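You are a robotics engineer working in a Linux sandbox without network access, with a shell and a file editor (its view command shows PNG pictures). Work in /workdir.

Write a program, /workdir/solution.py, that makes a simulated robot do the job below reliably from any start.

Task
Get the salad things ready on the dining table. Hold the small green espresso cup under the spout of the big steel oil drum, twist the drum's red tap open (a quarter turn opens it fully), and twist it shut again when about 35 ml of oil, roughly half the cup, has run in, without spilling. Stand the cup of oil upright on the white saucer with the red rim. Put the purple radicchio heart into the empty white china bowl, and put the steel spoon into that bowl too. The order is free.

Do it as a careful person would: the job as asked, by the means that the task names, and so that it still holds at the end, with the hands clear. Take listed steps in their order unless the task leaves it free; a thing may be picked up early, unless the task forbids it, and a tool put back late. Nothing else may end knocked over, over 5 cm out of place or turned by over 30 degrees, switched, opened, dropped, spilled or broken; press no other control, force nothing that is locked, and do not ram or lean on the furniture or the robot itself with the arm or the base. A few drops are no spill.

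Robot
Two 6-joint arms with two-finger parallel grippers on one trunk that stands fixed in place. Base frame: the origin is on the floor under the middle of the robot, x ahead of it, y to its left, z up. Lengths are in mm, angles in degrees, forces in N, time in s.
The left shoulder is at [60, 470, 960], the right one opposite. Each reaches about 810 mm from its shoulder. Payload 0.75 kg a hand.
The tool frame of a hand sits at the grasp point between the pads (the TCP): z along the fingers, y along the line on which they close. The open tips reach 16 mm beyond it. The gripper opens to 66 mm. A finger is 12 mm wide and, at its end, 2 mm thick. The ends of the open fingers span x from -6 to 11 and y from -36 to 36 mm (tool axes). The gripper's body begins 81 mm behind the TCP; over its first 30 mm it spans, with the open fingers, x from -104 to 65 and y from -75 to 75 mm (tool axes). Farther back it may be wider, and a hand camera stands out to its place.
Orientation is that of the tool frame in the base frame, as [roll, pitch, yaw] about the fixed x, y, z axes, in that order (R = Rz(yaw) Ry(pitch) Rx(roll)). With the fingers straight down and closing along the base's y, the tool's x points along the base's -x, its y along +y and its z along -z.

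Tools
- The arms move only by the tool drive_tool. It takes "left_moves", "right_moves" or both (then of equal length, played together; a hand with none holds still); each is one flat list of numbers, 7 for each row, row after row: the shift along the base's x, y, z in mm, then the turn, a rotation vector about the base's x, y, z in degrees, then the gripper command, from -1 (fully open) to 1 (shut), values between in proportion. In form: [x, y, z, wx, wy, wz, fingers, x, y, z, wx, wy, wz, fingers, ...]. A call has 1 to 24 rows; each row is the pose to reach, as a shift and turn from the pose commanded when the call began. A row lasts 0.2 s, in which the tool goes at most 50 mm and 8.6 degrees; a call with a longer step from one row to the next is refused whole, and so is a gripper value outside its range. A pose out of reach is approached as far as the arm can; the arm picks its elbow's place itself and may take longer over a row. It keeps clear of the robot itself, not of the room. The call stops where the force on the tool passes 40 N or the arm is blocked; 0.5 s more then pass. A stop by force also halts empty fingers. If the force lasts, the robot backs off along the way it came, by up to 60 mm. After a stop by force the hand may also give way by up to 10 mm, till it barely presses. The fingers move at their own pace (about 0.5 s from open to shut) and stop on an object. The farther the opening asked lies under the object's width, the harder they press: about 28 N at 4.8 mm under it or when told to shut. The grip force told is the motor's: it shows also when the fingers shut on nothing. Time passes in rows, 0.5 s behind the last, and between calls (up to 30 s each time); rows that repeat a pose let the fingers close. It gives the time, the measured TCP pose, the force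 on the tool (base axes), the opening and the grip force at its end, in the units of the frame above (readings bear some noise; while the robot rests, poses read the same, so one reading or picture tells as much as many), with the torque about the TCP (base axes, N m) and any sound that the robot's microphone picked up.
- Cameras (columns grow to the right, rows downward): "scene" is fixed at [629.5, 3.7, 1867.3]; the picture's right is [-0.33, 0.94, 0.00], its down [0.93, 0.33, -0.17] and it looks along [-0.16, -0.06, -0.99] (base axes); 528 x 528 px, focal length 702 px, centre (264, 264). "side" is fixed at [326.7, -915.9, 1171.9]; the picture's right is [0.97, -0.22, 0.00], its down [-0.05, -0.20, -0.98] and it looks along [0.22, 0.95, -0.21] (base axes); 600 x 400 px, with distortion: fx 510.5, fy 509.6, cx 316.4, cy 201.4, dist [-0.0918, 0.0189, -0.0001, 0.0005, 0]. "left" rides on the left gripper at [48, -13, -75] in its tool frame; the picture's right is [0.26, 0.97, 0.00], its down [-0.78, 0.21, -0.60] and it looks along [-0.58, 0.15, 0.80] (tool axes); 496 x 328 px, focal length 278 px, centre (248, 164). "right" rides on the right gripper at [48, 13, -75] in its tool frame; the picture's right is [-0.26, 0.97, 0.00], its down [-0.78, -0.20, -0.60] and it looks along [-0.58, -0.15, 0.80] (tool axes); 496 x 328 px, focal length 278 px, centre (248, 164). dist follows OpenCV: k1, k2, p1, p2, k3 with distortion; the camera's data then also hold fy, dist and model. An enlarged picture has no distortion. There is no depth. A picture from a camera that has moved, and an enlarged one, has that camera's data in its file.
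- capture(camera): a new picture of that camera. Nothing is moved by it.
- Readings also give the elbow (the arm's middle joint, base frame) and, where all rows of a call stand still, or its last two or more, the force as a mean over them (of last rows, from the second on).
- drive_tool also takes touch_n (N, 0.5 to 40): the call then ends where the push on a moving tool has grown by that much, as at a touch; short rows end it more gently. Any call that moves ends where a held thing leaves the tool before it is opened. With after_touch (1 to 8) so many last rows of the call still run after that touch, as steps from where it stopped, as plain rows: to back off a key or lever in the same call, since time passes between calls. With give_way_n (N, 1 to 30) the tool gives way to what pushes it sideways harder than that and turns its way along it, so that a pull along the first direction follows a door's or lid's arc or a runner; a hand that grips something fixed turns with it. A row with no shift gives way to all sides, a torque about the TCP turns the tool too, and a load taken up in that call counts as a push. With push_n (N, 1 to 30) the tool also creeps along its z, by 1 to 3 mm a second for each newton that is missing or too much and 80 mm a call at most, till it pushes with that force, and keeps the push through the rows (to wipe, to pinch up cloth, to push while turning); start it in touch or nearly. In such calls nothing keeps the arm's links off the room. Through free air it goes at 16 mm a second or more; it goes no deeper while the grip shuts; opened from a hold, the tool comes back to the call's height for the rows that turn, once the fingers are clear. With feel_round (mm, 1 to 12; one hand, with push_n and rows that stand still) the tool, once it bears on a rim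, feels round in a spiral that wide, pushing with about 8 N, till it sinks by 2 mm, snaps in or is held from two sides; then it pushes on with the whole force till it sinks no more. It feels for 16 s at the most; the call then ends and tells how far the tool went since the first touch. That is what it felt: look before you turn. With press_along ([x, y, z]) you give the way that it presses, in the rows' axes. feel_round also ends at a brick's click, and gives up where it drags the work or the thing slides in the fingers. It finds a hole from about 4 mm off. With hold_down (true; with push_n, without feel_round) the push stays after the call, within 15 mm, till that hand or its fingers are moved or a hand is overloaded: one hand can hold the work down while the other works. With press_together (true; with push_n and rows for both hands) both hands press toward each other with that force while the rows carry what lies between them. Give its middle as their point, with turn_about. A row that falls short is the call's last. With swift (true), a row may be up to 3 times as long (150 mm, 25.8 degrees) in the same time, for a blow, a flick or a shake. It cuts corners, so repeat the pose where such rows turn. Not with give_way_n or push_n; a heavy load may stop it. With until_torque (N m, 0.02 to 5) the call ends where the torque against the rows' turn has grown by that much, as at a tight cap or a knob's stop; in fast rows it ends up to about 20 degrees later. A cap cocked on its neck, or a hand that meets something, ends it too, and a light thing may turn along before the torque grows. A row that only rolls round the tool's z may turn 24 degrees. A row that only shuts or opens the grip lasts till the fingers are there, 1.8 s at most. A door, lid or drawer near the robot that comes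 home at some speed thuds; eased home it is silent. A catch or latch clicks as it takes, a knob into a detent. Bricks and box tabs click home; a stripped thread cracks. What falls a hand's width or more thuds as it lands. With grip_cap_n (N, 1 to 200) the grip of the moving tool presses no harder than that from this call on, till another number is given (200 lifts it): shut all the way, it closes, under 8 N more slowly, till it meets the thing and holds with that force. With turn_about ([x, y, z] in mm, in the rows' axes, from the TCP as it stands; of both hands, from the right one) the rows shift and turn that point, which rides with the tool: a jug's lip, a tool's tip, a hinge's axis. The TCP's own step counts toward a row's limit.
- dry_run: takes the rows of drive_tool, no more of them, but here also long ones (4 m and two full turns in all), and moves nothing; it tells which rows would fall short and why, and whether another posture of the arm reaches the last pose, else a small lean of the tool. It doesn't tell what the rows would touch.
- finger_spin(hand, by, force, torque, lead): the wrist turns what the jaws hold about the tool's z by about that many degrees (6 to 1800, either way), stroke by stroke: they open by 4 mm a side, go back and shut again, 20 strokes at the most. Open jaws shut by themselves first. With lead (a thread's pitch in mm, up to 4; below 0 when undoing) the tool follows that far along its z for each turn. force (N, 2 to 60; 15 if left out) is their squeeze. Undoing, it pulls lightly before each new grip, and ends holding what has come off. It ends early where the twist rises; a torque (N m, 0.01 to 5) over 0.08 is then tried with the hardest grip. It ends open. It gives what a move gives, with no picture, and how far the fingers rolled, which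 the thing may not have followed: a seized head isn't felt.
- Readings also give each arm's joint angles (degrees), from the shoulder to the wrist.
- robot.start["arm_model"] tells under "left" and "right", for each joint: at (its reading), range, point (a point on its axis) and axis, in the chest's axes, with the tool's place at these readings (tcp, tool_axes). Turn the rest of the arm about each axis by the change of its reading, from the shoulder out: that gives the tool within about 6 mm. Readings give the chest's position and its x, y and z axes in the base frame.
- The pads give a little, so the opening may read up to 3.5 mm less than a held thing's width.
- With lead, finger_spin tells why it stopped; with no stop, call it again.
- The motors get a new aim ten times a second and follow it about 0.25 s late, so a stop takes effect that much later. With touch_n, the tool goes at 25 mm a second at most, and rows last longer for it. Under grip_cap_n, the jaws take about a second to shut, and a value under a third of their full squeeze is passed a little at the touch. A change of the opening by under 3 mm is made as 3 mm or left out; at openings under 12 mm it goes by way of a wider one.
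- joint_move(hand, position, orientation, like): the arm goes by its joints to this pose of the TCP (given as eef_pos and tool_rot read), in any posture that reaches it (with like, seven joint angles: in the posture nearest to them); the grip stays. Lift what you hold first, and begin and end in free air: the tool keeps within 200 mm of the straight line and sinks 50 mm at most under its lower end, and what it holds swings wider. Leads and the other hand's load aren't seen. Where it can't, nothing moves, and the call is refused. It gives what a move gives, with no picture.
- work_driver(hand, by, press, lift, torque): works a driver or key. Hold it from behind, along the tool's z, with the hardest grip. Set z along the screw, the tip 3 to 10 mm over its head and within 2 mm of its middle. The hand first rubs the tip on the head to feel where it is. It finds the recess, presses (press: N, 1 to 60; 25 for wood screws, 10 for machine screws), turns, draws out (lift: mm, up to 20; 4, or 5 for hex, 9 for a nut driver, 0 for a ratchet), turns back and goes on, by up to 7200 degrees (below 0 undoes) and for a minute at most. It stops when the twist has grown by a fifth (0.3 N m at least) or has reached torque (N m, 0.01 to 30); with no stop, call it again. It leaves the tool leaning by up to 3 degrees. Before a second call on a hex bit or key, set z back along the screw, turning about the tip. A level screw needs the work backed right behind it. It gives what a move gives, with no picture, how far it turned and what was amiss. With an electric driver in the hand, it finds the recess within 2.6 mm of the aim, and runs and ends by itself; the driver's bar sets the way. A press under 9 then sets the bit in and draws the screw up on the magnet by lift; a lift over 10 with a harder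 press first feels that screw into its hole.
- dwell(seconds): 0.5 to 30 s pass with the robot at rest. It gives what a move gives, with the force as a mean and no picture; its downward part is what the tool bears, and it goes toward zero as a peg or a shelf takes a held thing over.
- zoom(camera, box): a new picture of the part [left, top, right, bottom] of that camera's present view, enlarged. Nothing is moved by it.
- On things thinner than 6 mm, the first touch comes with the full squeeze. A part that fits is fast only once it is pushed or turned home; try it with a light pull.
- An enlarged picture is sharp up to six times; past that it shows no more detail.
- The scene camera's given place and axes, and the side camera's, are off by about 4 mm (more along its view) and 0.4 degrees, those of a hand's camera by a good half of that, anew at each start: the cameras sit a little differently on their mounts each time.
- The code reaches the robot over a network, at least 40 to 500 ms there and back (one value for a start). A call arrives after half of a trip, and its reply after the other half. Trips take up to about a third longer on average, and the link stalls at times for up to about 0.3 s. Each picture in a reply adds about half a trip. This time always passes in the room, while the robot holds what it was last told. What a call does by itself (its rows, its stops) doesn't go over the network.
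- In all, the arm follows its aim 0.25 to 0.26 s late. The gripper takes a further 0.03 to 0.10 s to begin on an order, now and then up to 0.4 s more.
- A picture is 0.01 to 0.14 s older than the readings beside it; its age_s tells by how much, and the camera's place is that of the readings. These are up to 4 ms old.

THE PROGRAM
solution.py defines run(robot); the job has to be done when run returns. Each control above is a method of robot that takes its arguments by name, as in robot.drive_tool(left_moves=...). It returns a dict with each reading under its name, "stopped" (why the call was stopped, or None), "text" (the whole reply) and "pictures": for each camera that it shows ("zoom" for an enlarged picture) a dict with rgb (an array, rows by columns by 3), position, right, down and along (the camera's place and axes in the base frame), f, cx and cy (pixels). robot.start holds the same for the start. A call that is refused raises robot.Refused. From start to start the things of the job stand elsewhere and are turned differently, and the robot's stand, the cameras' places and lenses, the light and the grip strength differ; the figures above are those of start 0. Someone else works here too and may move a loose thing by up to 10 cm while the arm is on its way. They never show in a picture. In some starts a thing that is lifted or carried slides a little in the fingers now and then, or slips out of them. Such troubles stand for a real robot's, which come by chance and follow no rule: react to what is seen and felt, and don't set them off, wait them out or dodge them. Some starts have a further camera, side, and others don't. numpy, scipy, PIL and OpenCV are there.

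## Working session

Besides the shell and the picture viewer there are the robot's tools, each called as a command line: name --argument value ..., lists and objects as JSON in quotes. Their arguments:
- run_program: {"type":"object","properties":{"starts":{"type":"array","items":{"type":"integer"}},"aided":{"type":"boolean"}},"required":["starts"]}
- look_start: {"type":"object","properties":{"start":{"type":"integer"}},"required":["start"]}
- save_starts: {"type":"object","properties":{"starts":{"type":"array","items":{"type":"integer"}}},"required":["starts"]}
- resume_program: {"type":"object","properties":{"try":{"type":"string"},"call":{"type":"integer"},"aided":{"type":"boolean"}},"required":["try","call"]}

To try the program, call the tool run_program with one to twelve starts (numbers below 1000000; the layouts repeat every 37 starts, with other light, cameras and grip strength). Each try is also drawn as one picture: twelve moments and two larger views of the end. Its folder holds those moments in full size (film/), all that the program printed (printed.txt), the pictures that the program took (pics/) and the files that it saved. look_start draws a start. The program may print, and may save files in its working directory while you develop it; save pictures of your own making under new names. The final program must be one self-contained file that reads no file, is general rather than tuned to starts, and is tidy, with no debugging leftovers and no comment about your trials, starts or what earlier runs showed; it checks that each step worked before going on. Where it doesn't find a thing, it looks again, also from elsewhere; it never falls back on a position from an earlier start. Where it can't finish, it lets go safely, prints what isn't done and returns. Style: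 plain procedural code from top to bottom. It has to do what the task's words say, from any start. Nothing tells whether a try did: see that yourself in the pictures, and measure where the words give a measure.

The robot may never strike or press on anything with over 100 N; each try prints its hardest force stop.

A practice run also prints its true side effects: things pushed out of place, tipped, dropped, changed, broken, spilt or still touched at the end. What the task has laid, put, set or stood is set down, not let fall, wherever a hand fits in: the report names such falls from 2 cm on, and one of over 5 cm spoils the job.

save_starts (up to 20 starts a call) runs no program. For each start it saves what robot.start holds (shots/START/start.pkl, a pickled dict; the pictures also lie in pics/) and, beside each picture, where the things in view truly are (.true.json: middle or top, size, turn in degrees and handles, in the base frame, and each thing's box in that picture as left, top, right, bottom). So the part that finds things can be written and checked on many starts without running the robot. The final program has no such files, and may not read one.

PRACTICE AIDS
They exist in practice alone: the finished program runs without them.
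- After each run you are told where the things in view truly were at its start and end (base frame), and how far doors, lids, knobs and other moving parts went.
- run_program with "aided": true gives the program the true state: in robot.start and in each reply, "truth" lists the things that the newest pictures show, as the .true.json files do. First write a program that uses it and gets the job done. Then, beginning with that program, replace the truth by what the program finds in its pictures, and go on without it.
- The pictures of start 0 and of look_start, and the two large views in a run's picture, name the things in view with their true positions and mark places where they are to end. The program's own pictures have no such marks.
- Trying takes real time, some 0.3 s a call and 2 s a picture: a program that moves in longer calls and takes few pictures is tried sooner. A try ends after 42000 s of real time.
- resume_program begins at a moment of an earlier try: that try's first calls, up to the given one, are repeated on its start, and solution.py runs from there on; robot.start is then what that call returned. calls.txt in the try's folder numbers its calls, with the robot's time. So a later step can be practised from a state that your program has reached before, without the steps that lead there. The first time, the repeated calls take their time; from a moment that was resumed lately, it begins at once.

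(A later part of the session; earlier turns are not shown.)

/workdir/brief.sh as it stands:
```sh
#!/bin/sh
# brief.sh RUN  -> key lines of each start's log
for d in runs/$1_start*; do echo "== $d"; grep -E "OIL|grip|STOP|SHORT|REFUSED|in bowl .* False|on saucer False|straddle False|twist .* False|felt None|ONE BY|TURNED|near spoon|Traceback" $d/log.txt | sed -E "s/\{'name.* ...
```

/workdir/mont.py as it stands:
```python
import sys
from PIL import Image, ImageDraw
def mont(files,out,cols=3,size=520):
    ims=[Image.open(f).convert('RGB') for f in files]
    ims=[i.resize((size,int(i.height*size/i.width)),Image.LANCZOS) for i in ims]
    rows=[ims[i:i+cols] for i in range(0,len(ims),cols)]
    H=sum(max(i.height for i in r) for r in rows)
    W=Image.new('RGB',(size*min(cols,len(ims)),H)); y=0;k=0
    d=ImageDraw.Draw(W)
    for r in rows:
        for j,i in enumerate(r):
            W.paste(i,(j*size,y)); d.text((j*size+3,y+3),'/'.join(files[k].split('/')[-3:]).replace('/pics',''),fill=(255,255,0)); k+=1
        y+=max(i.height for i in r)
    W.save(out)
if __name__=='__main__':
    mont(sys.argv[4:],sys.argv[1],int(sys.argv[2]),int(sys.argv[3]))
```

run_program --starts '[63,42,38,44,45,47,48,50,51,52,53,54]' --aided true

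```text
start 63: the program ran to its end; ended at 396 s after 230 calls; force stops 1, the hardest at 40 N; side effects: none; picture: runs/034_start63/film.png
truly, at the start (base frame, mm): espresso cup middle [517.0, 118.0, 816.0], turned -31.0 degrees; saucer middle [453.0, 28.0, 797.0], turned 135.0 degrees; radicchio heart middle [673.0, -61.0, 816.0], turned -149.0 degrees; china bowl middle [771.0, -219.0, 829.0], turned 135.0 degrees; spoon middle [569.0, -17.0, 799.0], turned 54.0 degrees
truly, at the end (base frame, mm): espresso cup middle [454.0, 17.0, 824.0], turned -68.0 degrees; saucer middle [453.0, 28.0, 797.0], turned 135.0 degrees; radicchio heart middle [745.0, -242.0, 830.0], turned -79.0 degrees; china bowl middle [771.0, -222.0, 829.0], turned 136.0 degrees; spoon middle [765.0, -180.0, 839.0], turned -70.0 degrees
truly, parts that move: oil tap turns from 0 (shut) to 90 (open) degrees: 0 at the start, 0 to 0 on the way, -0 at the end
Not done: the radicchio is not in the bowl (the radicchio was not found).

start 42: the program ran to its end; ended at 319 s after 187 calls; force stops 0; side effects: none; picture: runs/034_start42/film.png
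truly, at the start (base frame, mm): espresso cup middle [460.0, 134.0, 816.0], turned 135.0 degrees; saucer middle [398.0, -4.0, 797.0], turned 126.0 degrees; radicchio heart middle [658.0, -35.0, 816.0], turned 135.0 degrees; china bowl middle [700.0, -219.0, 829.0], turned 135.0 degrees; spoon middle [526.0, -103.0, 799.0], turned -166.0 degrees; oil tap middle [592.0, 54.0, 904.0], turned to 0.0 degrees (shut 0.0, open 90.0)
truly, at the end (base frame, mm): espresso cup middle [403.0, 5.0, 824.0], turned 93.0 degrees; saucer middle [398.0, -4.0, 797.0], turned 126.0 degrees; radicchio heart middle [701.0, -261.0, 830.0], turned 126.0 degrees; china bowl middle [701.0, -226.0, 829.0], turned 137.0 degrees; spoon middle [729.0, -193.0, 846.0], turned -131.0 degrees; oil drum middle [717.0, 182.0, 1032.0], turned -44.0 degrees
truly, parts that move: oil tap turns from 0 (shut) to 90 (open) degrees: 0 at the start, 0 to 0 on the way, -0 at the end

start 38: the program ran to its end; ended at 397 s after 197 calls; force stops 0; side effects: none; picture: runs/034_start38/film.png
truly, at the start (base frame, mm): espresso cup middle [460.0, 134.0, 816.0], turned 135.0 degrees; saucer middle [354.0, 48.0, 797.0], turned 89.0 degrees; radicchio heart middle [658.0, -35.0, 816.0], turned 135.0 degrees; china bowl middle [700.0, -219.0, 829.0], turned 135.0 degrees; spoon middle [515.0, -81.0, 799.0], turned -72.0 degrees; oil tap middle [592.0, 54.0, 904.0], turned to 0.0 degrees (shut 0.0, open 90.0)
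truly, at the end (base frame, mm): espresso cup middle [362.0, 50.0, 824.0], turned 89.0 degrees; saucer middle [354.0, 48.0, 797.0], turned 89.0 degrees; radicchio heart middle [683.0, -223.0, 824.0], turned 114.0 degrees; china bowl middle [702.0, -218.0, 829.0], turned 135.0 degrees; spoon middle [751.0, -192.0, 847.0], turned -118.0 degrees; oil drum middle [717.0, 182.0, 1032.0], turned -44.0 degrees
truly, parts that move: oil tap turns from 0 (shut) to 90 (open) degrees: 0 at the start, 0 to 0 on the way, -0 at the end

start 44: the program ran to its end; ended at 334 s after 203 calls; force stops 2, the hardest at 40 N; side effects: none; picture: runs/034_start44/film.png
truly, at the start (base frame, mm): espresso cup middle [460.0, 134.0, 816.0], turned 135.0 degrees; saucer middle [374.0, 2.0, 797.0], turned 114.0 degrees; radicchio heart middle [658.0, -35.0, 816.0], turned 135.0 degrees; china bowl middle [700.0, -219.0, 829.0], turned 135.0 degrees; spoon middle [499.0, -81.0, 799.0], turned 23.0 degrees; oil tap middle [592.0, 54.0, 904.0], turned to 0.0 degrees (shut 0.0, open 90.0)
truly, at the end (base frame, mm): espresso cup middle [378.0, 11.0, 824.0], turned 90.0 degrees; saucer middle [374.0, 2.0, 797.0], turned 114.0 degrees; radicchio heart middle [725.0, -220.0, 821.0], turned 155.0 degrees; china bowl middle [701.0, -219.0, 829.0], turned 135.0 degrees; spoon middle [700.0, -269.0, 845.0], turned 116.0 degrees; oil drum middle [718.0, 182.0, 1032.0], turned -44.0 degrees
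truly, parts that move: oil tap turns from 0 (shut) to 90 (open) degrees: 0 at the start, 0 to 0 on the way, -0 at the end

start 45: the program ran to its end; ended at 610 s after 314 calls; force stops 0; side effects: none; picture: runs/034_start45/film.png
truly, at the start (base frame, mm): espresso cup middle [446.0, 131.0, 816.0], turned 132.0 degrees; saucer middle [363.0, 17.0, 797.0], turned -13.0 degrees; radicchio heart middle [658.0, -35.0, 816.0], turned 135.0 degrees; china bowl middle [700.0, -219.0, 829.0], turned 135.0 degrees; spoon middle [494.0, -99.0, 799.0], turned -167.0 degrees; oil tap middle [592.0, 54.0, 904.0], turned to 0.0 degrees (shut 0.0, open 90.0)
truly, at the end (base frame, mm): espresso cup middle [370.0, 20.0, 824.0], turned 93.0 degrees; saucer middle [363.0, 17.0, 797.0], turned -13.0 degrees; radicchio heart middle [728.0, -219.0, 822.0], turned 144.0 degrees; china bowl middle [701.0, -219.0, 829.0], turned 134.0 degrees; spoon middle [696.0, -267.0, 845.0], turned 111.0 degrees; oil drum middle [717.0, 181.0, 1032.0], turned -45.0 degrees
truly, parts that move: oil tap turns from 0 (shut) to 90 (open) degrees: 0 at the start, 0 to 3.8 on the way, -0 at the end

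start 47: the program ran to its end; ended at 369 s after 186 calls; force stops 0; side effects: none; picture: runs/034_start47/film.png
truly, at the start (base frame, mm): espresso cup middle [460.0, 205.0, 816.0], turned 135.0 degrees; saucer middle [379.0, 65.0, 797.0], turned -64.0 degrees; radicchio heart middle [658.0, 35.0, 816.0], turned 135.0 degrees; china bowl middle [700.0, -148.0, 829.0], turned 135.0 degrees; spoon middle [487.0, 2.0, 799.0], turned 53.0 degrees; oil tap middle [592.0, 125.0, 904.0], turned to 0.0 degrees (shut 0.0, open 90.0)
truly, at the end (base frame, mm): espresso cup middle [381.0, 68.0, 824.0], turned 95.0 degrees; saucer middle [379.0, 65.0, 797.0], turned -64.0 degrees; radicchio heart middle [669.0, -135.0, 825.0], turned 129.0 degrees; china bowl middle [700.0, -148.0, 829.0], turned 135.0 degrees; spoon middle [715.0, -184.0, 844.0], turned 98.0 degrees; oil tap middle [591.0, 125.0, 904.0], turned to 0.0 degrees (shut 0.0, open 90.0); oil drum middle [717.0, 252.0, 1032.0], turned -45.0 degrees; oil drum lid middle [741.0, 277.0, 1214.0], turned -45.0 degrees
truly, parts that move: oil tap turns from 0 (shut) to 90 (open) degrees: 0 at the start, 0 to 5.3 on the way, 0 at the end

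start 48: the program ran to its end; ended at 389 s after 190 calls; force stops 0; side effects: none; picture: runs/034_start48/film.png
truly, at the start (base frame, mm): espresso cup middle [460.0, 134.0, 816.0], turned 135.0 degrees; saucer middle [368.0, 43.0, 797.0], turned -31.0 degrees; radicchio heart middle [658.0, -35.0, 816.0], turned 135.0 degrees; china bowl middle [700.0, -219.0, 829.0], turned 135.0 degrees; spoon middle [512.0, -98.0, 799.0], turned -179.0 degrees; oil tap middle [592.0, 54.0, 904.0], turned to 0.0 degrees (shut 0.0, open 90.0)
truly, at the end (base frame, mm): espresso cup middle [372.0, 49.0, 824.0], turned 91.0 degrees; saucer middle [368.0, 43.0, 797.0], turned -31.0 degrees; radicchio heart middle [660.0, -219.0, 824.0], turned 172.0 degrees; china bowl middle [693.0, -220.0, 829.0], turned 131.0 degrees; spoon middle [721.0, -188.0, 846.0], turned -121.0 degrees; oil drum middle [719.0, 181.0, 1032.0], turned -44.0 degrees
truly, parts that move: oil tap turns from 0 (shut) to 90 (open) degrees: 0 at the start, 0 to 0 on the way, -0 at the end

start 50: the program ran to its end; ended at 350 s after 188 calls; force stops 0; side effects: none; picture: runs/034_start50/film.png
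truly, at the start (base frame, mm): espresso cup middle [460.0, 134.0, 816.0], turned 135.0 degrees; saucer middle [380.0, 13.0, 797.0], turned -161.0 degrees; radicchio heart middle [658.0, -35.0, 816.0], turned 135.0 degrees; china bowl middle [700.0, -219.0, 829.0], turned 135.0 degrees; spoon middle [527.0, -112.0, 799.0], turned 76.0 degrees; oil tap middle [592.0, 54.0, 904.0], turned to 0.0 degrees (shut 0.0, open 90.0); oil drum middle [718.0, 181.0, 1032.0], turned -45.0 degrees; oil drum lid middle [743.0, 206.0, 1214.0], turned -45.0 degrees
truly, at the end (base frame, mm): espresso cup middle [384.0, 19.0, 824.0], turned 91.0 degrees; saucer middle [380.0, 13.0, 797.0], turned -161.0 degrees; radicchio heart middle [708.0, -198.0, 821.0], turned 159.0 degrees; china bowl middle [700.0, -219.0, 829.0], turned 135.0 degrees; spoon middle [722.0, -262.0, 847.0], turned 150.0 degrees; oil drum middle [717.0, 182.0, 1032.0], turned -44.0 degrees
truly, parts that move: oil tap turns from 0 (shut) to 90 (open) degrees: 0 at the start, 0 to 0 on the way, 0 at the end

start 51: the program ran to its end; ended at 323 s after 188 calls; force stops 0; side effects: none; picture: runs/034_start51/film.png
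truly, at the start (base frame, mm): espresso cup middle [525.0, 106.0, 816.0], turned 120.0 degrees; saucer middle [385.0, 91.0, 797.0], turned 137.0 degrees; radicchio heart middle [609.0, 24.0, 816.0], turned 137.0 degrees; china bowl middle [735.0, -184.0, 829.0], turned 135.0 degrees; spoon middle [526.0, -66.0, 799.0], turned -23.0 degrees; oil tap middle [627.0, 90.0, 904.0], turned to 0.0 degrees (shut 0.0, open 90.0)
truly, at the end (base frame, mm): espresso cup middle [388.0, 93.0, 824.0], turned 110.0 degrees; saucer middle [385.0, 90.0, 797.0], turned 137.0 degrees; radicchio heart middle [722.0, -217.0, 830.0], turned 112.0 degrees; china bowl middle [734.0, -187.0, 829.0], turned 131.0 degrees; spoon middle [726.0, -142.0, 844.0], turned -79.0 degrees; oil tap middle [628.0, 90.0, 904.0], turned to -0.0 degrees (shut 0.0, open 90.0); oil drum middle [753.0, 217.0, 1032.0], turned -45.0 degrees
truly, parts that move: oil tap turns from 0 (shut) to 90 (open) degrees: 0 at the start, 0 to 0 on the way, -0 at the end

start 52: the program ran to its end; ended at 345 s after 207 calls; force stops 0; side effects: none; picture: runs/034_start52/film.png
truly, at the start (base frame, mm): espresso cup middle [460.0, 98.0, 816.0], turned -127.0 degrees; saucer middle [354.0, 24.0, 797.0], turned 148.0 degrees; radicchio heart middle [658.0, -35.0, 816.0], turned 135.0 degrees; china bowl middle [700.0, -219.0, 829.0], turned 135.0 degrees; spoon middle [461.0, -23.0, 799.0], turned -134.0 degrees; oil tap middle [592.0, 54.0, 904.0], turned to 0.0 degrees (shut 0.0, open 90.0)
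truly, at the end (base frame, mm): espresso cup middle [361.0, 7.0, 824.0], turned -87.0 degrees; saucer middle [354.0, 24.0, 797.0], turned 148.0 degrees; radicchio heart middle [680.0, -244.0, 832.0], turned 159.0 degrees; china bowl middle [701.0, -218.0, 829.0], turned 134.0 degrees; spoon middle [732.0, -185.0, 845.0], turned -140.0 degrees; oil drum middle [717.0, 181.0, 1032.0], turned -45.0 degrees
truly, parts that move: oil tap turns from 0 (shut) to 90 (open) degrees: 0 at the start, 0 to 0 on the way, 0 at the end

start 53: the program ran to its end; ended at 329 s after 189 calls; force stops 0; side effects: none; picture: runs/034_start53/film.png
truly, at the start (base frame, mm): espresso cup middle [460.0, 134.0, 816.0], turned 135.0 degrees; saucer middle [366.0, 43.0, 797.0], turned 95.0 degrees; radicchio heart middle [658.0, -35.0, 816.0], turned 135.0 degrees; china bowl middle [700.0, -219.0, 829.0], turned 135.0 degrees; spoon middle [496.0, -107.0, 799.0], turned 1.0 degrees; oil tap middle [592.0, 54.0, 904.0], turned to 0.0 degrees (shut 0.0, open 90.0)
truly, at the end (base frame, mm): espresso cup middle [370.0, 44.0, 824.0], turned 90.0 degrees; saucer middle [366.0, 43.0, 797.0], turned 95.0 degrees; radicchio heart middle [668.0, -198.0, 830.0], turned 126.0 degrees; china bowl middle [700.0, -219.0, 829.0], turned 135.0 degrees; spoon middle [719.0, -252.0, 844.0], turned 119.0 degrees; oil drum middle [718.0, 181.0, 1032.0], turned -45.0 degrees
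truly, parts that move: oil tap turns from 0 (shut) to 90 (open) degrees: 0 at the start, 0 to 0 on the way, 0 at the end

start 54: the program ran to its end; ended at 309 s after 181 calls; force stops 0; side effects: none; picture: runs/034_start54/film.png
truly, at the start (base frame, mm): espresso cup middle [460.0, 134.0, 816.0], turned 135.0 degrees; saucer middle [409.0, -11.0, 797.0], turned -162.0 degrees; radicchio heart middle [658.0, -35.0, 816.0], turned 135.0 degrees; china bowl middle [700.0, -219.0, 829.0], turned 135.0 degrees; spoon middle [552.0, -135.0, 799.0], turned 48.0 degrees; oil tap middle [592.0, 54.0, 904.0], turned to 0.0 degrees (shut 0.0, open 90.0)
truly, at the end (base frame, mm): espresso cup middle [408.0, -5.0, 824.0], turned 92.0 degrees; saucer middle [409.0, -11.0, 797.0], turned -162.0 degrees; radicchio heart middle [729.0, -238.0, 825.0], turned 158.0 degrees; china bowl middle [702.0, -219.0, 829.0], turned 135.0 degrees; spoon middle [711.0, -258.0, 843.0], turned 116.0 degrees; oil drum middle [718.0, 182.0, 1032.0], turned -44.0 degrees
truly, parts that move: oil tap turns from 0 (shut) to 90 (open) degrees: 0 at the start, 0 to 0 on the way, -0 at the end
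```

```bash
cd /workdir; ./brief.sh 034 | sed -E 's/ bias \[[^]]*\]//g; s/\[([0-9]+) [0-9]+s\]/\1/g'
```

```text
== runs/034_start38
19 near spoon q0.76 err [-5.7 -5.3 -0. ]; 27 grip spoon True 5.4; 51 grip radicchio True 58.1; 76 grip cup True 53.2; 87 grip cup True 52.7; 131 OIL 10.9 elev 48 ; 147 OIL 25.9 elev 48 ; 161 OIL 34.3 elev 47 ; 
== runs/034_start42
18 near spoon q0.88 err [ -9.6 -10.8  -0. ]; 26 grip spoon True 4.4; 50 grip radicchio True 56.3; 76 grip cup True 52.6; 90 grip cup True 53.0; 130 OIL 10.2 elev 47 ; 143 OIL 24.3 elev 47 ; 155 OIL 33.4 elev 47 ; 
== runs/034_start44
18 near spoon q0.85 err [ 0.8 -5.9 -0. ]; 26 grip spoon True 5.9; 52 grip radicchio True 54.9; 61 STOPPED drive_tool stopped in row 3 (right hand): the force on the tool passed its limit at 40 N (th; 61   r 8 at [ 728.6 -211.5  846.2] [ 26.  50. -20.] err [ 22.1  10.4 -72.8] rot 0.5 gap 66.1 q [ 20.  6; 62 STOPPED drive_tool stopped in row 5 (right hand): the force on the tool passed its limit at 40 N (th; 62   r 14 at [ 722.5 -213.6  838.2] [ 26.  52. -19.] err [ 16.    8.3 -80.8] rot 1.9 gap 66.1 q [ 20.  ; 66 ONE BY ONE; 82 grip cup True 52.1; 93 grip cup True 52.1; 131 OIL 16.7 elev 44 ; 143 OIL 27.9 elev 43 ; 156 OIL 26.3 elev 47 ; 170 OIL 35.1 elev 46 ; 
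== runs/034_start45
18 near spoon q0.93 err [ 0. -8. -0.]; 26 grip spoon True 4.9; 51 grip radicchio True 57.4; 76 grip cup True 52.1; 88 grip cup True 52.1; 113 grip cup True 53.2; 115 SHORT ['left hand out of reach, approached as far as the arm can: row 3 (row 3: joint 2 at its end ; 116   l 5 at [589.4  37.  854.2] [-10.  61.  -1.] err [ 1.  -5.1 21. ] rot 2.6 gap 52.8 q [ 44.  70.  1; 129 TURNED CUP; 139 grip cup True 52.1; 153 grip cup True 52.4; 177 grip cup True 54.3; 192 TURNED CUP; 201 grip cup True 52.1; 215 grip cup True 52.1; 258 OIL 16.0 elev 45 ; 270 OIL 24.3 elev 44 ; 283 OIL 33.4 elev 45 ; 
== runs/034_start47
18 near spoon q0.92 err [ 4.  -5.6 -0.1]; 26 grip spoon True 6.2; 52 grip radicchio True 53.8; 76 grip cup True 52.6; 87 grip cup True 52.6; 127 OIL 9.6 elev 48 ; 139 OIL 25.5 elev 47 ; 154 OIL 34.7 elev 46 ; 
== runs/034_start48
18 near spoon q0.91 err [ 6.   0.6 -0. ]; 26 grip spoon True 6.0; 51 grip radicchio True 58.9; 77 grip cup True 52.0; 89 grip cup True 52.0; 132 OIL 12.2 elev 48 ; 144 OIL 26.3 elev 48 ; 159 OIL 35.1 elev 48 ; 
== runs/034_start50
19 near spoon q0.93 err [ 5.2  5.1 -0. ]; 27 grip spoon True 5.1; 53 grip radicchio True 55.7; 79 grip cup True 52.4; 90 grip cup True 52.2; 131 OIL 11.2 elev 47 ; 143 OIL 25.1 elev 46 ; 154 OIL 0.0 elev 45 ; 157 OIL 35.1 elev 45 ; 
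== runs/034_start51
18 near spoon q0.93 err [-1. -0. -0.]; 26 grip spoon True 7.0; 52 grip radicchio True 57.6; 76 grip cup True 53.8; 88 grip cup True 53.8; 133 OIL 9.9 elev 48 ; 144 OIL 22.2 elev 48 ; 155 OIL 33.0 elev 48 ; 
== runs/034_start52
18 near spoon q0.91 err [ 2.1 -2.9 -0.1]; 26 grip spoon True 5.7; 51 grip radicchio True 58.1; 76 grip cup True 54.3; 87 TURNED CUP; 97 grip cup True 52.4; 109 grip cup True 52.4; 151 OIL 11.9 elev 47 ; 163 OIL 25.1 elev 46 ; 176 OIL 33.4 elev 46 ; 
== runs/034_start53
18 near spoon q0.87 err [ 1.3  7.7 -0. ]; 26 grip spoon True 5.0; 52 grip radicchio True 62.2; 77 grip cup True 52.0; 89 grip cup True 52.0; 134 OIL 10.6 elev 48 ; 146 OIL 26.7 elev 48 ; 157 OIL 36.0 elev 48 ; 
== runs/034_start54
18 near spoon q0.90 err [ 0.5 14.9  0. ]; 26 grip spoon True 4.4; 52 grip radicchio True 56.8; 76 grip cup True 52.0; 87 grip cup True 52.0; 127 OIL 12.2 elev 47 ; 139 OIL 23.5 elev 48 ; 151 OIL 35.6 elev 47 ; 
== runs/034_start63
19 near spoon q0.82 err [ -6.4 -10.8  -0. ]; 28 grip spoon True 7.0; 39 STOPPED drive_tool stopped in row 3 (right hand): the force on the tool passed its limit at 40 N (the; 39   r 8 at [ 746.7 -200.7  880. ] [ 23.  41. 130.] err [ 26.   11.5 -68.7] rot 0.6 gap 33.6 q [ 21.  61; 56 grip radicchio True 45.9; 57 STOPPED drive_tool stopped in row 4 (right hand): the held thing left the tool;  the commanded pose i; 57   r 6 at [634.2 -45.  868.2] [ 7. 35. 40.] err [  6.   -0.2 -14.5] rot 0.5 gap 25.5 q [ 44.  60.  45; 65 in bowl radicchio False None ; 75 grip radicchio True 56.0; 89 in bowl radicchio False None ; 119 grip cup True 54.0; 130 grip cup True 53.8; 172 OIL 10.2 elev 47 ; 184 OIL 24.3 elev 47 ; 198 OIL 35.1 elev 47 ; 
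```

```bash
cd /workdir && awk '/^\[8[6-9] |^\[9[0-9] |^\[10[0-9] /' runs/034_start63/log.txt | grep -v "^\[[0-9]* [0-9]*s\]   [lr] " | cut -c1-230; echo ======; awk '/^\[(8[8-9]|9[0-9]|10[0-9]|11[0-9]|12[0-9]) /' runs/034_start45/log.txt | cut -c1-200
```

```text
[88 163s] top bowl [ 769.5 -231.5  864.1    0.8] q0.82 true [ 771. -222.  864.  136.    0.] err [-1.5 -9.5  0.1]
[89 163s] bowlfit [ 749.5 -259.5  824.1  131.3   -1.4    0.6] q0.58
[89 163s] in bowl radicchio False None {'name': 'radicchio heart', 'centre': [745.0, -242.0, 831.0], 'size': [60.0, 75.0, 52.0], 'yaw': -79.0, 'tilt': 73, 'foot_top_z': [779.0, 882.0]}
[91 163s] top radicchio [ 977.7 -145.8  816.    15.2] q0.50 true [ 745. -242.  831.   11.   73.] err [232.7  96.2 -15. ]
[92 163s] top radicchio [ 977.6 -146.7  816.    13.3] q0.52 true [ 745. -242.  831.   11.   73.] err [232.6  95.3 -15. ]
[92 163s] top radicchio [651.8   1.4 816.   42.5] q0.30 true [ 745. -242.  831.   11.   73.] err [-93.2 243.4 -15. ]
[93 163s] top radicchio [651.5   1.4 816.   36.6] q0.28 true [ 745. -242.  831.   11.   73.] err [-93.5 243.4 -15. ]
[95 169s] top radicchio [442.9 -22.9 816.  164.6] q0.41 true [ 745. -242.  831.   11.   73.] err [-302.1  219.1  -15. ]
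[98 174s] top radicchio [434.5  -0.5 816.  140.4] q0.28 true [ 745. -242.  831.   11.   73.] err [-310.5  241.5  -15. ]
[100 178s] top radicchio [875.5 -62.9 816.  100. ] q0.00 true [ 745. -242.  831.   11.   73.] err [130.5 179.1 -15. ]
[103 182s] top radicchio [873.8 -68.5 816.   80. ] q0.00 true [ 745. -242.  831.   11.   73.] err [128.8 173.5 -15. ]
[105 187s] top radicchio [756.5   7.  816.   64.7] q0.43 true [ 745. -242.  831.   11.   73.] err [ 11.5 249.  -15. ]
[108 192s] top radicchio [733.7  -4.8 816.    0. ] q0.00 true [ 745. -242.  831.   11.   73.] err [-11.3 237.2 -15. ]
[109 192s] top saucer [446.9  17.7 803.1  -0.7] q0.72 true [453.  28. 803. 135.   0.] err [ -6.1 -10.3   0.1]
======
[88 167s] grip cup True 52.1 bias [ 9.5  2.5 -7. ]
[89 168s]   l 4 at [556.9 106.1 830.6] [-37.  33.   2.] err [-0.7  0.1 -2.4] rot 0.4 gap 52.1 q [ 36.  40.  96.  -3. -12.   1.] F [ 13. -12. -11.] sag [1.5 0.4] 
[90 171s]   l 11 at [578.3  44.5 832.7] [-39.  32.   2.] err [0.3 0.2 1.7] rot 0.5 gap 52.8 q [39. 48. 79.  0. -5. -2.] F [-15.  12.   6.] sag [1.4 0.6] 
[91 173s]   l 7 at [580.4  43.1 832.7] [-39.  31.   2.] err [ 2.1 -1.4  8. ] rot 0.9 gap 52.8 q [39. 48. 79.  1. -6. -3.] F [-8.  8.  9.] sag [1.4 0.6] 
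[92 176s]   l 10 at [581.9  42.6 832. ] [-39.  31.   2.] err [ 3.6 -1.9 13.3] rot 1.3 gap 52.8 q [39. 48. 79.  1. -6. -4.] F [-5.  6. 11.] sag [1.4 0.6] 
[93 177s]   l 2 at [581.9  42.5 831.9] [-39.  31.   2.] err [ 0.7 -0.   0.4] rot 0.1 gap 52.8 q [39. 48. 79.  1. -6. -4.] F [-4.  5.  6.] sag [1.4 0.6] 
[93 177s] touch True
[94 179s]   l 4 at [579.2  43.4 831.7] [-39.  32.   2.] err [ 0.9 -1.1 -3.7] rot 0.4 gap 52.8 q [40. 48. 79.  5. -4. -7.] F [ 16. -10. -11.] sag [1.4 0.6] 
[95 180s]   l 2 at [580.5  42.1 834.4] [-39.  32.   2.] err [-0.7 -0.1 -0.9] rot 0.3 gap 52.8 q [40. 48. 78.  5. -4. -7.] F [-4.  2. -5.] sag [1.4 0.6] 
[96 182s]   l 7 at [581.2  40.7 831.2] [-39.  31.   2.] err [ 0.7 -1.4  4.8] rot 0.7 gap 52.8 q [40. 48. 78.  7. -5. -9.] F [-11.   7.   8.] sag [1.4 0.6] 
[97 185s]   l 8 at [583.   39.7 830.3] [-39.  31.   2.] err [ 2.5 -2.4  9.9] rot 1.0 gap 52.8 q [40. 49. 78.  5. -6. -6.] F [-10.   7.  10.] sag [1.4 0.6] 
[98 186s]   l 2 at [583.3  39.8 830.2] [-39.  31.   2.] err [0.7 0.  0.1] rot 0.3 gap 52.8 q [40. 49. 78.  3. -6. -5.] F [-11.   6.   6.] sag [1.4 0.6] 
[98 186s] touch True
[100 191s]   l 7 at [556.9  60.2 891.6] [-39.  31.   2.] err [ 0.4 -1.1  0.3] rot 0.2 gap 65.7 q [40. 36. 88.  4. -4. -6.] F [ 14. -12.  -8.] sag [1.4 0.6] 
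[102 197s]   l 24 at [ 368.4  416.6 1069.6] [-10.  53.   0.] err [-1.8  1.3  9.7] rot 1.5 gap 65.7 q [ 10. -31. 125.   0.  50.  -0.] F [11. -4.  4.] sag [0.9 0.3] 
[104 198s] top lever [603.5  68.9 904.  225.3] q1.00 true [ 608.   71.  904. -135.    0.] err [-4.5 -2.1 -0. ]
[106 198s] top cup [581.5  35.3 816.    0.3] q0.90 true [588.8  36.7 817.  110.    0. ] err [-7.3 -1.4 -1. ]
[107 205s]   l 24 at [530.7  45.8 921.1] [-12.  60.  -0.] err [-1.3  0.2 -0.3] rot 0.4 gap 65.7 q [ 47.  44.  53. -20.  59.  42.] F [-15.  17.  -2.] sag [1.5 0.5] 
[108 207s]   l 5 at [544.4  43.5 877.2] [-12.  60.   0.] err [ 1.   0.3 -0.8] rot 0.4 gap 65.7 q [ 46.  50.  51. -20.  56.  42.] F [-17.  17.   0.] sag [1.7 0.2] 
[109 207s] near cup [590.2  43.9 816.5 108.    1.2   2.6] q1.00 true [588.8  36.7 817.  110.    0. ] err [ 1.4  7.3 -0.5]
[110 209s]   l 5 at [572.1  48.6 852.8] [-11.  63.   1.] err [-1.5  1.6 -1.3] rot 0.3 gap 65.7 q [ 44.  58.  38. -16.  61.  37.] F [-24.  21.  -0.] sag [1.2 0.8] 
[111 209s] near cup [590.   43.2 815.8 108.    1.5   2.2] q0.95 true [588.8  36.7 817.  110.    0. ] err [ 1.3  6.5 -1.2]
[112 212s]   l 8 at [587.5  41.4 826.2] [-11.  63.   2.] err [-1.1 -1.8 -3.7] rot 0.7 gap 65.7 q [ 43.  69.  22. -16.  66.  34.] F [-20.  20.   2.] sag [1.2 0.8] 
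[113 215s] grip cup True 53.2 bias [ 8.9  6.6 -6.8]
[114 217s]   l 3 at [589.2  40.5 830.4] [-10.  62.   2.] err [ 0.8 -1.8  6.4] rot 0.4 gap 52.8 q [ 43.  70.  19. -16.  68.  34.] F [-8.  7. -4.] sag [1.6 0.2] 
[115 218s] SHORT ['left hand out of reach, approached as far as the arm can: row 3 (row 3: joint 2 at its end (1 is at the shoulder); short by 8.0 mm and 1.0 degrees)']
[116 220s]   l 5 at [589.4  37.  854.2] [-10.  61.  -1.] err [ 1.  -5.1 21. ] rot 2.6 gap 52.8 q [ 44.  70.  15. -17.  71.  38.] F [-5.  6. -0.] sag [1.6 0.2] STOP
[117 222s]   l 11 at [587.5  33.8 861.4] [-9. 60. -3.] err [-0.9 -8.3 28.2] rot 2.8 gap 52.8 q [ 44.  69.  16. -18.  70.  41.] F [ 12. -14.  -7.] sag [1.  0.8] 
[118 225s]   l 7 at [587.3  35.8 849.3] [-8. 60. -3.] err [-0.2  2.  -4.1] rot 0.4 gap 52.8 q [ 44.  68.  21. -18.  68.  43.] F [-5.  5. -5.] sag [1.  0.8] 
[119 226s]   l 3 at [586.6  36.2 842.9] [-8. 60. -3.] err [-0.8  1.3 -5.5] rot 0.5 gap 52.8 q [ 44.  68.  23. -18.  66.  43.] F [ 0.  1. -4.] sag [1.  0.8] 
[120 228s]   l 4 at [587.4  36.2 825.8] [-7. 61. -2.] err [ -0.    2.2 -15.7] rot 1.3 gap 52.8 q [ 44.  71.  20. -18.  67.  43.] F [ 2. -0.  0.] sag [1.  0.8] 
[121 230s]   l 7 at [586.3  35.9 823.7] [-8. 61. -2.] err [ -1.2   2.1 -11.7] rot 1.0 gap 52.8 q [ 44.  69.  23. -19.  65.  43.] F [ 23. -23.  -6.] sag [1.  0.8] 
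[122 232s]   l 6 at [588.4  34.2 830.8] [-9. 60. -3.] err [0.9 0.4 1.4] rot 0.3 gap 52.8 q [ 44.  69.  22. -19.  65.  44.] F [10. -9. -1.] sag [1.  0.8] 
[123 234s]   l 6 at [590.   33.1 833.6] [-9. 60. -4.] err [ 2.5 -0.7 10.2] rot 0.6 gap 52.8 q [ 44.  70.  21. -19.  65.  44.] F [-13.  15.  -1.] sag [1.  0.8] 
[124 235s]   l 2 at [590.1  33.1 835.3] [-9. 60. -4.] err [0.3 0.3 0.8] rot 0.1 gap 52.8 q [ 44.  70.  20. -19.  66.  44.] F [-9. 10. -5.] sag [1.  0.8] 
[124 235s] touch True
[126 239s]   l 7 at [572.   37.2 894. ] [-8. 61. -4.] err [ 0.   1.3 -9. ] rot 1.1 gap 65.7 q [ 45.  60.  29. -18.  68.  44.] F [ 20. -21.  -3.] sag [1.  0.8] 
[128 248s]   l 29 at [ 371.2  417.  1062. ] [-10.  55.   0.] err [1.  1.7 2.1] rot 0.3 gap 65.7 q [ 10. -30. 125.   0.  50.  -0.] F [1. 2. 4.] sag [1.  0.5] 
[129 249s] TURNED CUP
```

View /workdir/runs/034_start63/film.png

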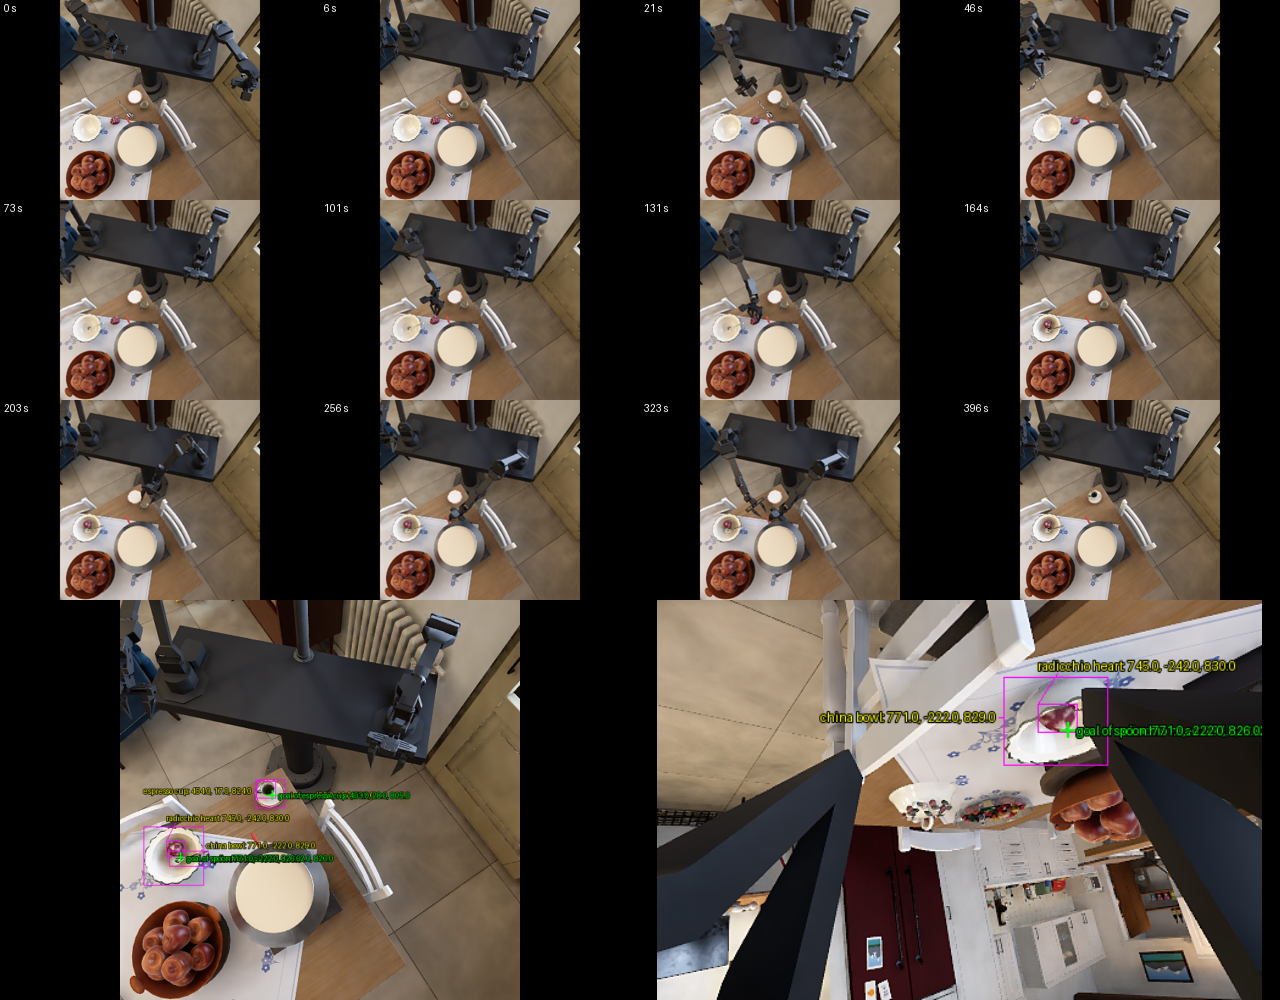

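```bash
cd /workdir && awk '/grip cup/{f=1} f' runs/034_start45/log.txt | grep -E "grip|touch|top cup|   l 2 |swivel l|cup is" | sed -E 's/ q \[.*//' | cut -c1-150 | head -60; echo ======; awk '/^\[(5[3-9]|6[0-9]) /' runs/034_start44/log.txt | cut -c1-220
```

```text
[76 140s] grip cup True 52.1 bias [ 9.4 -0.3 -5.4]
[85 160s]   l 2 at [557.4 106.3 822.7] [-36.  33.   2.] err [0.3 0.1 0.5] rot 0.2 gap 51.7
[85 160s] touch True
[87 163s] top cup [549.7 102.3 816.   -1. ] q1.00 true [556.8 102.7 816.  110.    1. ] err [-7.  -0.4  0. ]
[88 167s] grip cup True 52.1 bias [ 9.5  2.5 -7. ]
[93 177s]   l 2 at [581.9  42.5 831.9] [-39.  31.   2.] err [ 0.7 -0.   0.4] rot 0.1 gap 52.8
[93 177s] touch True
[95 180s]   l 2 at [580.5  42.1 834.4] [-39.  32.   2.] err [-0.7 -0.1 -0.9] rot 0.3 gap 52.8
[98 186s]   l 2 at [583.3  39.8 830.2] [-39.  31.   2.] err [0.7 0.  0.1] rot 0.3 gap 52.8
[98 186s] touch True
[106 198s] top cup [581.5  35.3 816.    0.3] q0.90 true [588.8  36.7 817.  110.    0. ] err [-7.3 -1.4 -1. ]
[113 215s] grip cup True 53.2 bias [ 8.9  6.6 -6.8]
[124 235s]   l 2 at [590.1  33.1 835.3] [-9. 60. -4.] err [0.3 0.3 0.8] rot 0.1 gap 52.8
[124 235s] touch True
[131 249s] top cup [586.   22.3 816.   -0.6] q0.84 true [592.4  24.8 817.  132.    0. ] err [-6.4 -2.5 -1. ]
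[139 268s] grip cup True 52.1 bias [14.8 -1.5 -0.3]
[150 295s]   l 2 at [565.8 103.7 825.7] [-36.  32.  -0.] err [ 0.2 -0.4 -0. ] rot 0.1 gap 51.7
[150 295s] touch True
[152 297s] top cup [558.9  96.3 816.   -0.2] q1.03 true [566.1  96.8 816.  112.    1. ] err [-7.2 -0.5  0. ]
[153 300s] grip cup True 52.4 bias [ 7.7  6.2 -5.3]
[158 311s]   l 2 at [580.4  45.6 835.2] [-39.  30.   1.] err [-0.3 -0.  -0.1] rot 0.2 gap 53.6
[158 311s] touch True
[162 318s]   l 2 at [578.8  45.4 834.1] [-39.  30.   1.] err [-0.  -0.4 -0.8] rot 0.2 gap 53.6
[162 318s] touch True
[170 330s] top cup [583.8  37.3 816.    0.5] q0.92 true [590.9  38.7 817.  111.    0. ] err [-7.2 -1.5 -1. ]
[177 347s] grip cup True 54.3 bias [ 9.5  7.3 -0.7]
[187 365s]   l 2 at [591.9  35.5 825.2] [-10.  60.  -3.] err [ 0.6 -0.4 -0.3] rot 0.3 gap 52.4
[187 365s] touch True
[194 378s] top cup [579.5  29.7 816.    0.3] q0.90 true [586.9  31.5 817.  129.    0. ] err [-7.5 -1.8 -1. ]
[201 395s] grip cup True 52.1 bias [10.7  0.2 -3.7]
[212 421s]   l 2 at [556.9 105.6 822.1] [-36.  33.   1.] err [ 0.8  0.8 -0.3] rot 0.3 gap 52.1
[212 421s] touch True
[214 423s] top cup [547.9 101.4 816.   -0.6] q1.02 true [555.5 103.  816.  114.    1. ] err [-7.5 -1.6  0. ]
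[215 427s] grip cup True 52.1 bias [10.7  2.6 -7.6]
[220 437s]   l 2 at [577.   42.  822.2] [-39.  33.   1.] err [ 0.1 -0.1 -0.1] rot 0.2 gap 52.1
[220 437s] touch True
[222 439s]   l 2 at [577.5  43.7 824. ] [-39.  33.   1.] err [-1.3  1.  -2.1] rot 0.4 gap 52.1
[223 440s]   l 2 at [578.1  43.4 825.3] [-40.  33.   1.] err [-0.   0.5  0.1] rot 0.1 gap 52.1
[224 443s]   swivel l [ 1.4  5.  10.4 16.7 23.3 29.6 35.  38.6 40.  40. ] -> 37.9 at [601.3  72.9 825.6] gap 52.1 dq [-3.2, 0.0, 0.0, -0.2, 0.8, 0.3, 
[225 443s] top cup [592.8  69.2 819.    0.2] q1.03 true [600.3  70.9 820.  113.    0. ] err [-7.5 -1.7 -1. ]
[225 443s] cup is off False [  5.2  -5.7 -84. ]
[230 459s] top cup [594.4  70.4 819.    0.8] q1.03 true [602.3  70.9 822.  113.    0. ] err [-7.9 -0.5 -3. ]
[230 459s] cup is off False [  3.9  -4.2 -82. ]
[242 479s] touch True
[245 483s] top cup [595.1  70.7 819.    0.5] q0.99 true [602.3  70.9 824.  113.    0. ] err [-7.2 -0.2 -5. ]
[245 483s] cup is off False [  3.9  -4.2 -80. ]
[259 503s] top cup [595.1  70.9 819.    0.7] q0.97 true [603.3  70.9 824.  113.    0. ] err [-8.2  0.  -5. ]
[259 503s] cup is off False [  3.4  -3.2 -80. ]
[271 524s] top cup [595.2  71.  819.    0.6] q0.94 true [603.3  70.9 824.  113.    1. ] err [-8.1  0.1 -5. ]
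[271 524s] cup is off False [  3.4  -3.2 -80. ]
[291 565s]   l 2 at [605.8  73.  822. ] [-36.  32.   1.] err [-0.2  0.2 -0.3] rot 0.1 gap 52.1
[291 565s] touch True
[293 568s]   l 2 at [605.9  72.5 825.9] [-36.  33.   1.] err [-0.3 -0.6  0.6] rot 0.1 gap 52.1
[294 571s]   swivel l [ -1.4  -5.  -10.4 -16.7 -23.3 -29.6 -35.  -38.6 -40.  -40. ] -> -36.7 at [583.8  43.9 825.7] gap 52.1 dq [3.1, -0.1, 0.0, 0.0, 
[300 581s] top cup [360.4  11.6 848.2  -1.2] q1.02 true [367.8  13.  856.   94.    1. ] err [-7.4 -1.4 -7.8]
[308 598s]   l 2 at [373.4  11.6 829. ] [-56.  30.   1.] err [ 0.1 -0.2  0.1] rot 0.2 gap 52.1
[308 598s] touch True
[314 609s] top cup [364.    5.8 824.3  -1.3] q1.00 true [370.6   9.  824.   93.    0. ] err [-6.6 -3.2  0.3]
======
[53 84s]   r 6 at [634.7 -55.9 860.5] [ 24.  34. -11.] err [-0.8 -1.3 -8. ] rot 0.6 gap 53.5 q [ 39.  52.  62. -52.  16.  48.] F [ 17.  16. -12.] sag [1.6 0.2] 
[54 91s]   r 23 at [ 706.3 -221.1  921.8] [ 26.  50. -19.] err [-0.3 -0.9 -2.4] rot 0.4 gap 52.8 q [ 20.  49.  48.   5.  43. -28.] F [-27.  -9.  -3.] sag [1.6 0.3] 
[55 91s] top bowl [ 698.7 -215.3  864.1   -1.5] q1.06 true [ 700. -219.  864.  135.    0.] err [-1.3  3.7  0.1]
[56 94s]   r 11 at [ 733.  -208.8  861.9] [ 25.  50. -20.] err [-0.2 -1.4 -2.6] rot 0.5 gap 52.8 q [ 20.  63.  32.   5.  45. -27.] F [-35. -13.  -0.] sag [1.6 0.3] 
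[57 96s]   r 7 at [ 731.9 -209.2  850.2] [ 25.  50. -20.] err [-1.1 -0.4 -3.7] rot 0.1 gap 52.8 q [ 20.  63.  34.   5.  43. -27.] F [-2. -0.  4.] sag [1.6 0.3] 
[58 97s]   r 4 at [ 732.3 -209.2  844.6] [ 25.  50. -20.] err [-0.7 -0.4 -3.3] rot 0.3 gap 52.8 q [ 20.  64.  34.   5.  43. -27.] F [-31. -12.   2.] sag [1.6 0.3] 
[59 98s]   r 4 at [ 733.1 -209.4  839.7] [ 25.  50. -20.] err [ 0.1 -0.6 -2.2] rot 0.2 gap 52.8 q [ 20.  64.  34.   5.  42. -27.] F [-8. -2.  5.] sag [1.6 0.3] 
[59 98s] touch False
[61 101s] STOPPED drive_tool stopped in row 3 (right hand): the force on the tool passed its limit at 40 N (the readings are from after the stop); the commanded pose is now the measured one
[61 101s]   r 8 at [ 728.6 -211.5  846.2] [ 26.  50. -20.] err [ 22.1  10.4 -72.8] rot 0.5 gap 66.1 q [ 20.  62.  37.   5.  42. -28.] F [-33. -12.   0.] sag [1.6 0.3] STOP
[62 103s] STOPPED drive_tool stopped in row 5 (right hand): the force on the tool passed its limit at 40 N (the readings are from after the stop); the commanded pose is now the measured one
[62 103s]   r 14 at [ 722.5 -213.6  838.2] [ 26.  52. -19.] err [ 16.    8.3 -80.8] rot 1.9 gap 66.1 q [ 20.  62.  39.   6.  41. -28.] F [-2. -0.  1.] sag [1.6 0.3] STOP
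[64 107s]   r 15 at [ 731.9 -210.3  980.6] [ 25.  40. -20.] err [ -0.    0.5 -10.4] rot 0.9 gap 66.1 q [ 20.  50.  39.   6.  41. -28.] F [26. 10.  0.] sag [1.6 0.3] 
[66 111s]   r 15 at [ 706.7 -222.4  912. ] [ 25.  50. -20.] err [ 1.3 -0.1  2.9] rot 0.5 gap 66.1 q [ 20.  50.  48.   5.  43. -28.] F [9. 4. 4.] sag [1.6 0.3] 
[66 111s] ONE BY ONE
[67 113s]   r 4 at [ 705.  -222.2  909.4] [ 26.  50. -20.] err [-1.5 -0.3 -9.6] rot 0.5 gap 66.1 q [ 20.  50.  49.   5.  42. -28.] F [33. 12. -2.] sag [1.6 0.3] 
[68 118s]   r 24 at [ 367.6 -415.3 1062.3] [10. 54. -0.] err [-2.6  0.   2.4] rot 1.2 gap 66.1 q [ 10. -31. 126.  -0.  49.   0.] F [11.  2.  4.] sag [0.9 0.8] 
```

```bash
cd /workdir && ls runs/034_start44/*oil*.png runs/034_start50/*oil*.png runs/034_start45/*oil*.png && python mont.py /tmp/m.png 4 400 runs/034_start44/o*_oil.png runs/034_start50/o*_oil.png runs/034_start45/o*_oil.png; grep -E "twist|OIL" runs/034_start44/log.txt runs/034_start50/log.txt runs/034_start45/log.txt | cut -c1-130
```

```text
runs/034_start44/o131_09_oil.png
runs/034_start44/o143_11_oil.png
runs/034_start44/o156_13_oil.png
runs/034_start44/o170_15_oil.png
runs/034_start45/o258_17_oil.png
runs/034_start45/o270_19_oil.png
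runs/034_start45/o283_21_oil.png
runs/034_start50/o131_09_oil.png
runs/034_start50/o143_11_oil.png
runs/034_start50/o154_13_oil.png
runs/034_start50/o157_15_oil.png
runs/034_start44/log.txt:[125 216s] twist 8 True
runs/034_start44/log.txt:[131 222s] OIL 16.7 [605.9  64.3 832.9   0.   -2.4  -0.9] elev 44 {'name': 'espresso cup', 'centre': [600
runs/034_start44/log.txt:[137 234s] twist 7 True
runs/034_start44/log.txt:[143 240s] OIL 27.9 [606.9  65.1 831.4   0.   -2.3  -1.3] elev 43 {'name': 'espresso cup', 'centre': [600
runs/034_start44/log.txt:[150 252s] twist 3 True
runs/034_start44/log.txt:[156 258s] OIL 26.3 [604.6  67.4 832.   -0.    1.5   0.9] elev 47 {'name': 'espresso cup', 'centre': [600
runs/034_start44/log.txt:[164 272s] twist 6 True
runs/034_start44/log.txt:[170 278s] OIL 35.1 [605.1  67.4 831.7   0.    1.    0.7] elev 46 {'name': 'espresso cup', 'centre': [600
runs/034_start50/log.txt:[125 237s] twist 8 True
runs/034_start50/log.txt:[131 244s] OIL 11.2 [603.5  67.8 827.9   0.    0.3  -1.5] elev 47 {'name': 'espresso cup', 'centre': [601
runs/034_start50/log.txt:[137 258s] twist 11 True
runs/034_start50/log.txt:[143 265s] OIL 25.1 [603.8  67.8 827.6  -0.   -0.5  -2.2] elev 46 {'name': 'espresso cup', 'centre': [601
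runs/034_start50/log.txt:[148 277s] twist 7 True
runs/034_start50/log.txt:[154 284s] OIL 0.0 [608.4  72.1 820.6   0.   -2.7  -6.9] elev 45 {'name': 'espresso cup', 'centre': [601.
runs/034_start50/log.txt:[157 287s] OIL 35.1 [604.1  66.2 829.9  -0.   -1.5  -2.7] elev 45 {'name': 'espresso cup', 'centre': [601
runs/034_start45/log.txt:[252 497s] twist 8 True
runs/034_start45/log.txt:[258 503s] OIL 16.0 [600.3  63.1 832.2   0.   -0.2  -0.8] elev 45 {'name': 'espresso cup', 'centre': [599
runs/034_start45/log.txt:[264 517s] twist 7 True
runs/034_start45/log.txt:[270 524s] OIL 24.3 [600.3  62.9 832.2   0.   -0.5  -0.5] elev 44 {'name': 'espresso cup', 'centre': [599
runs/034_start45/log.txt:[277 539s] twist 7 True
runs/034_start45/log.txt:[283 546s] OIL 33.4 [600.9  63.  832.3   0.   -0.8  -1.3] elev 45 {'name': 'espresso cup', 'centre': [599
```

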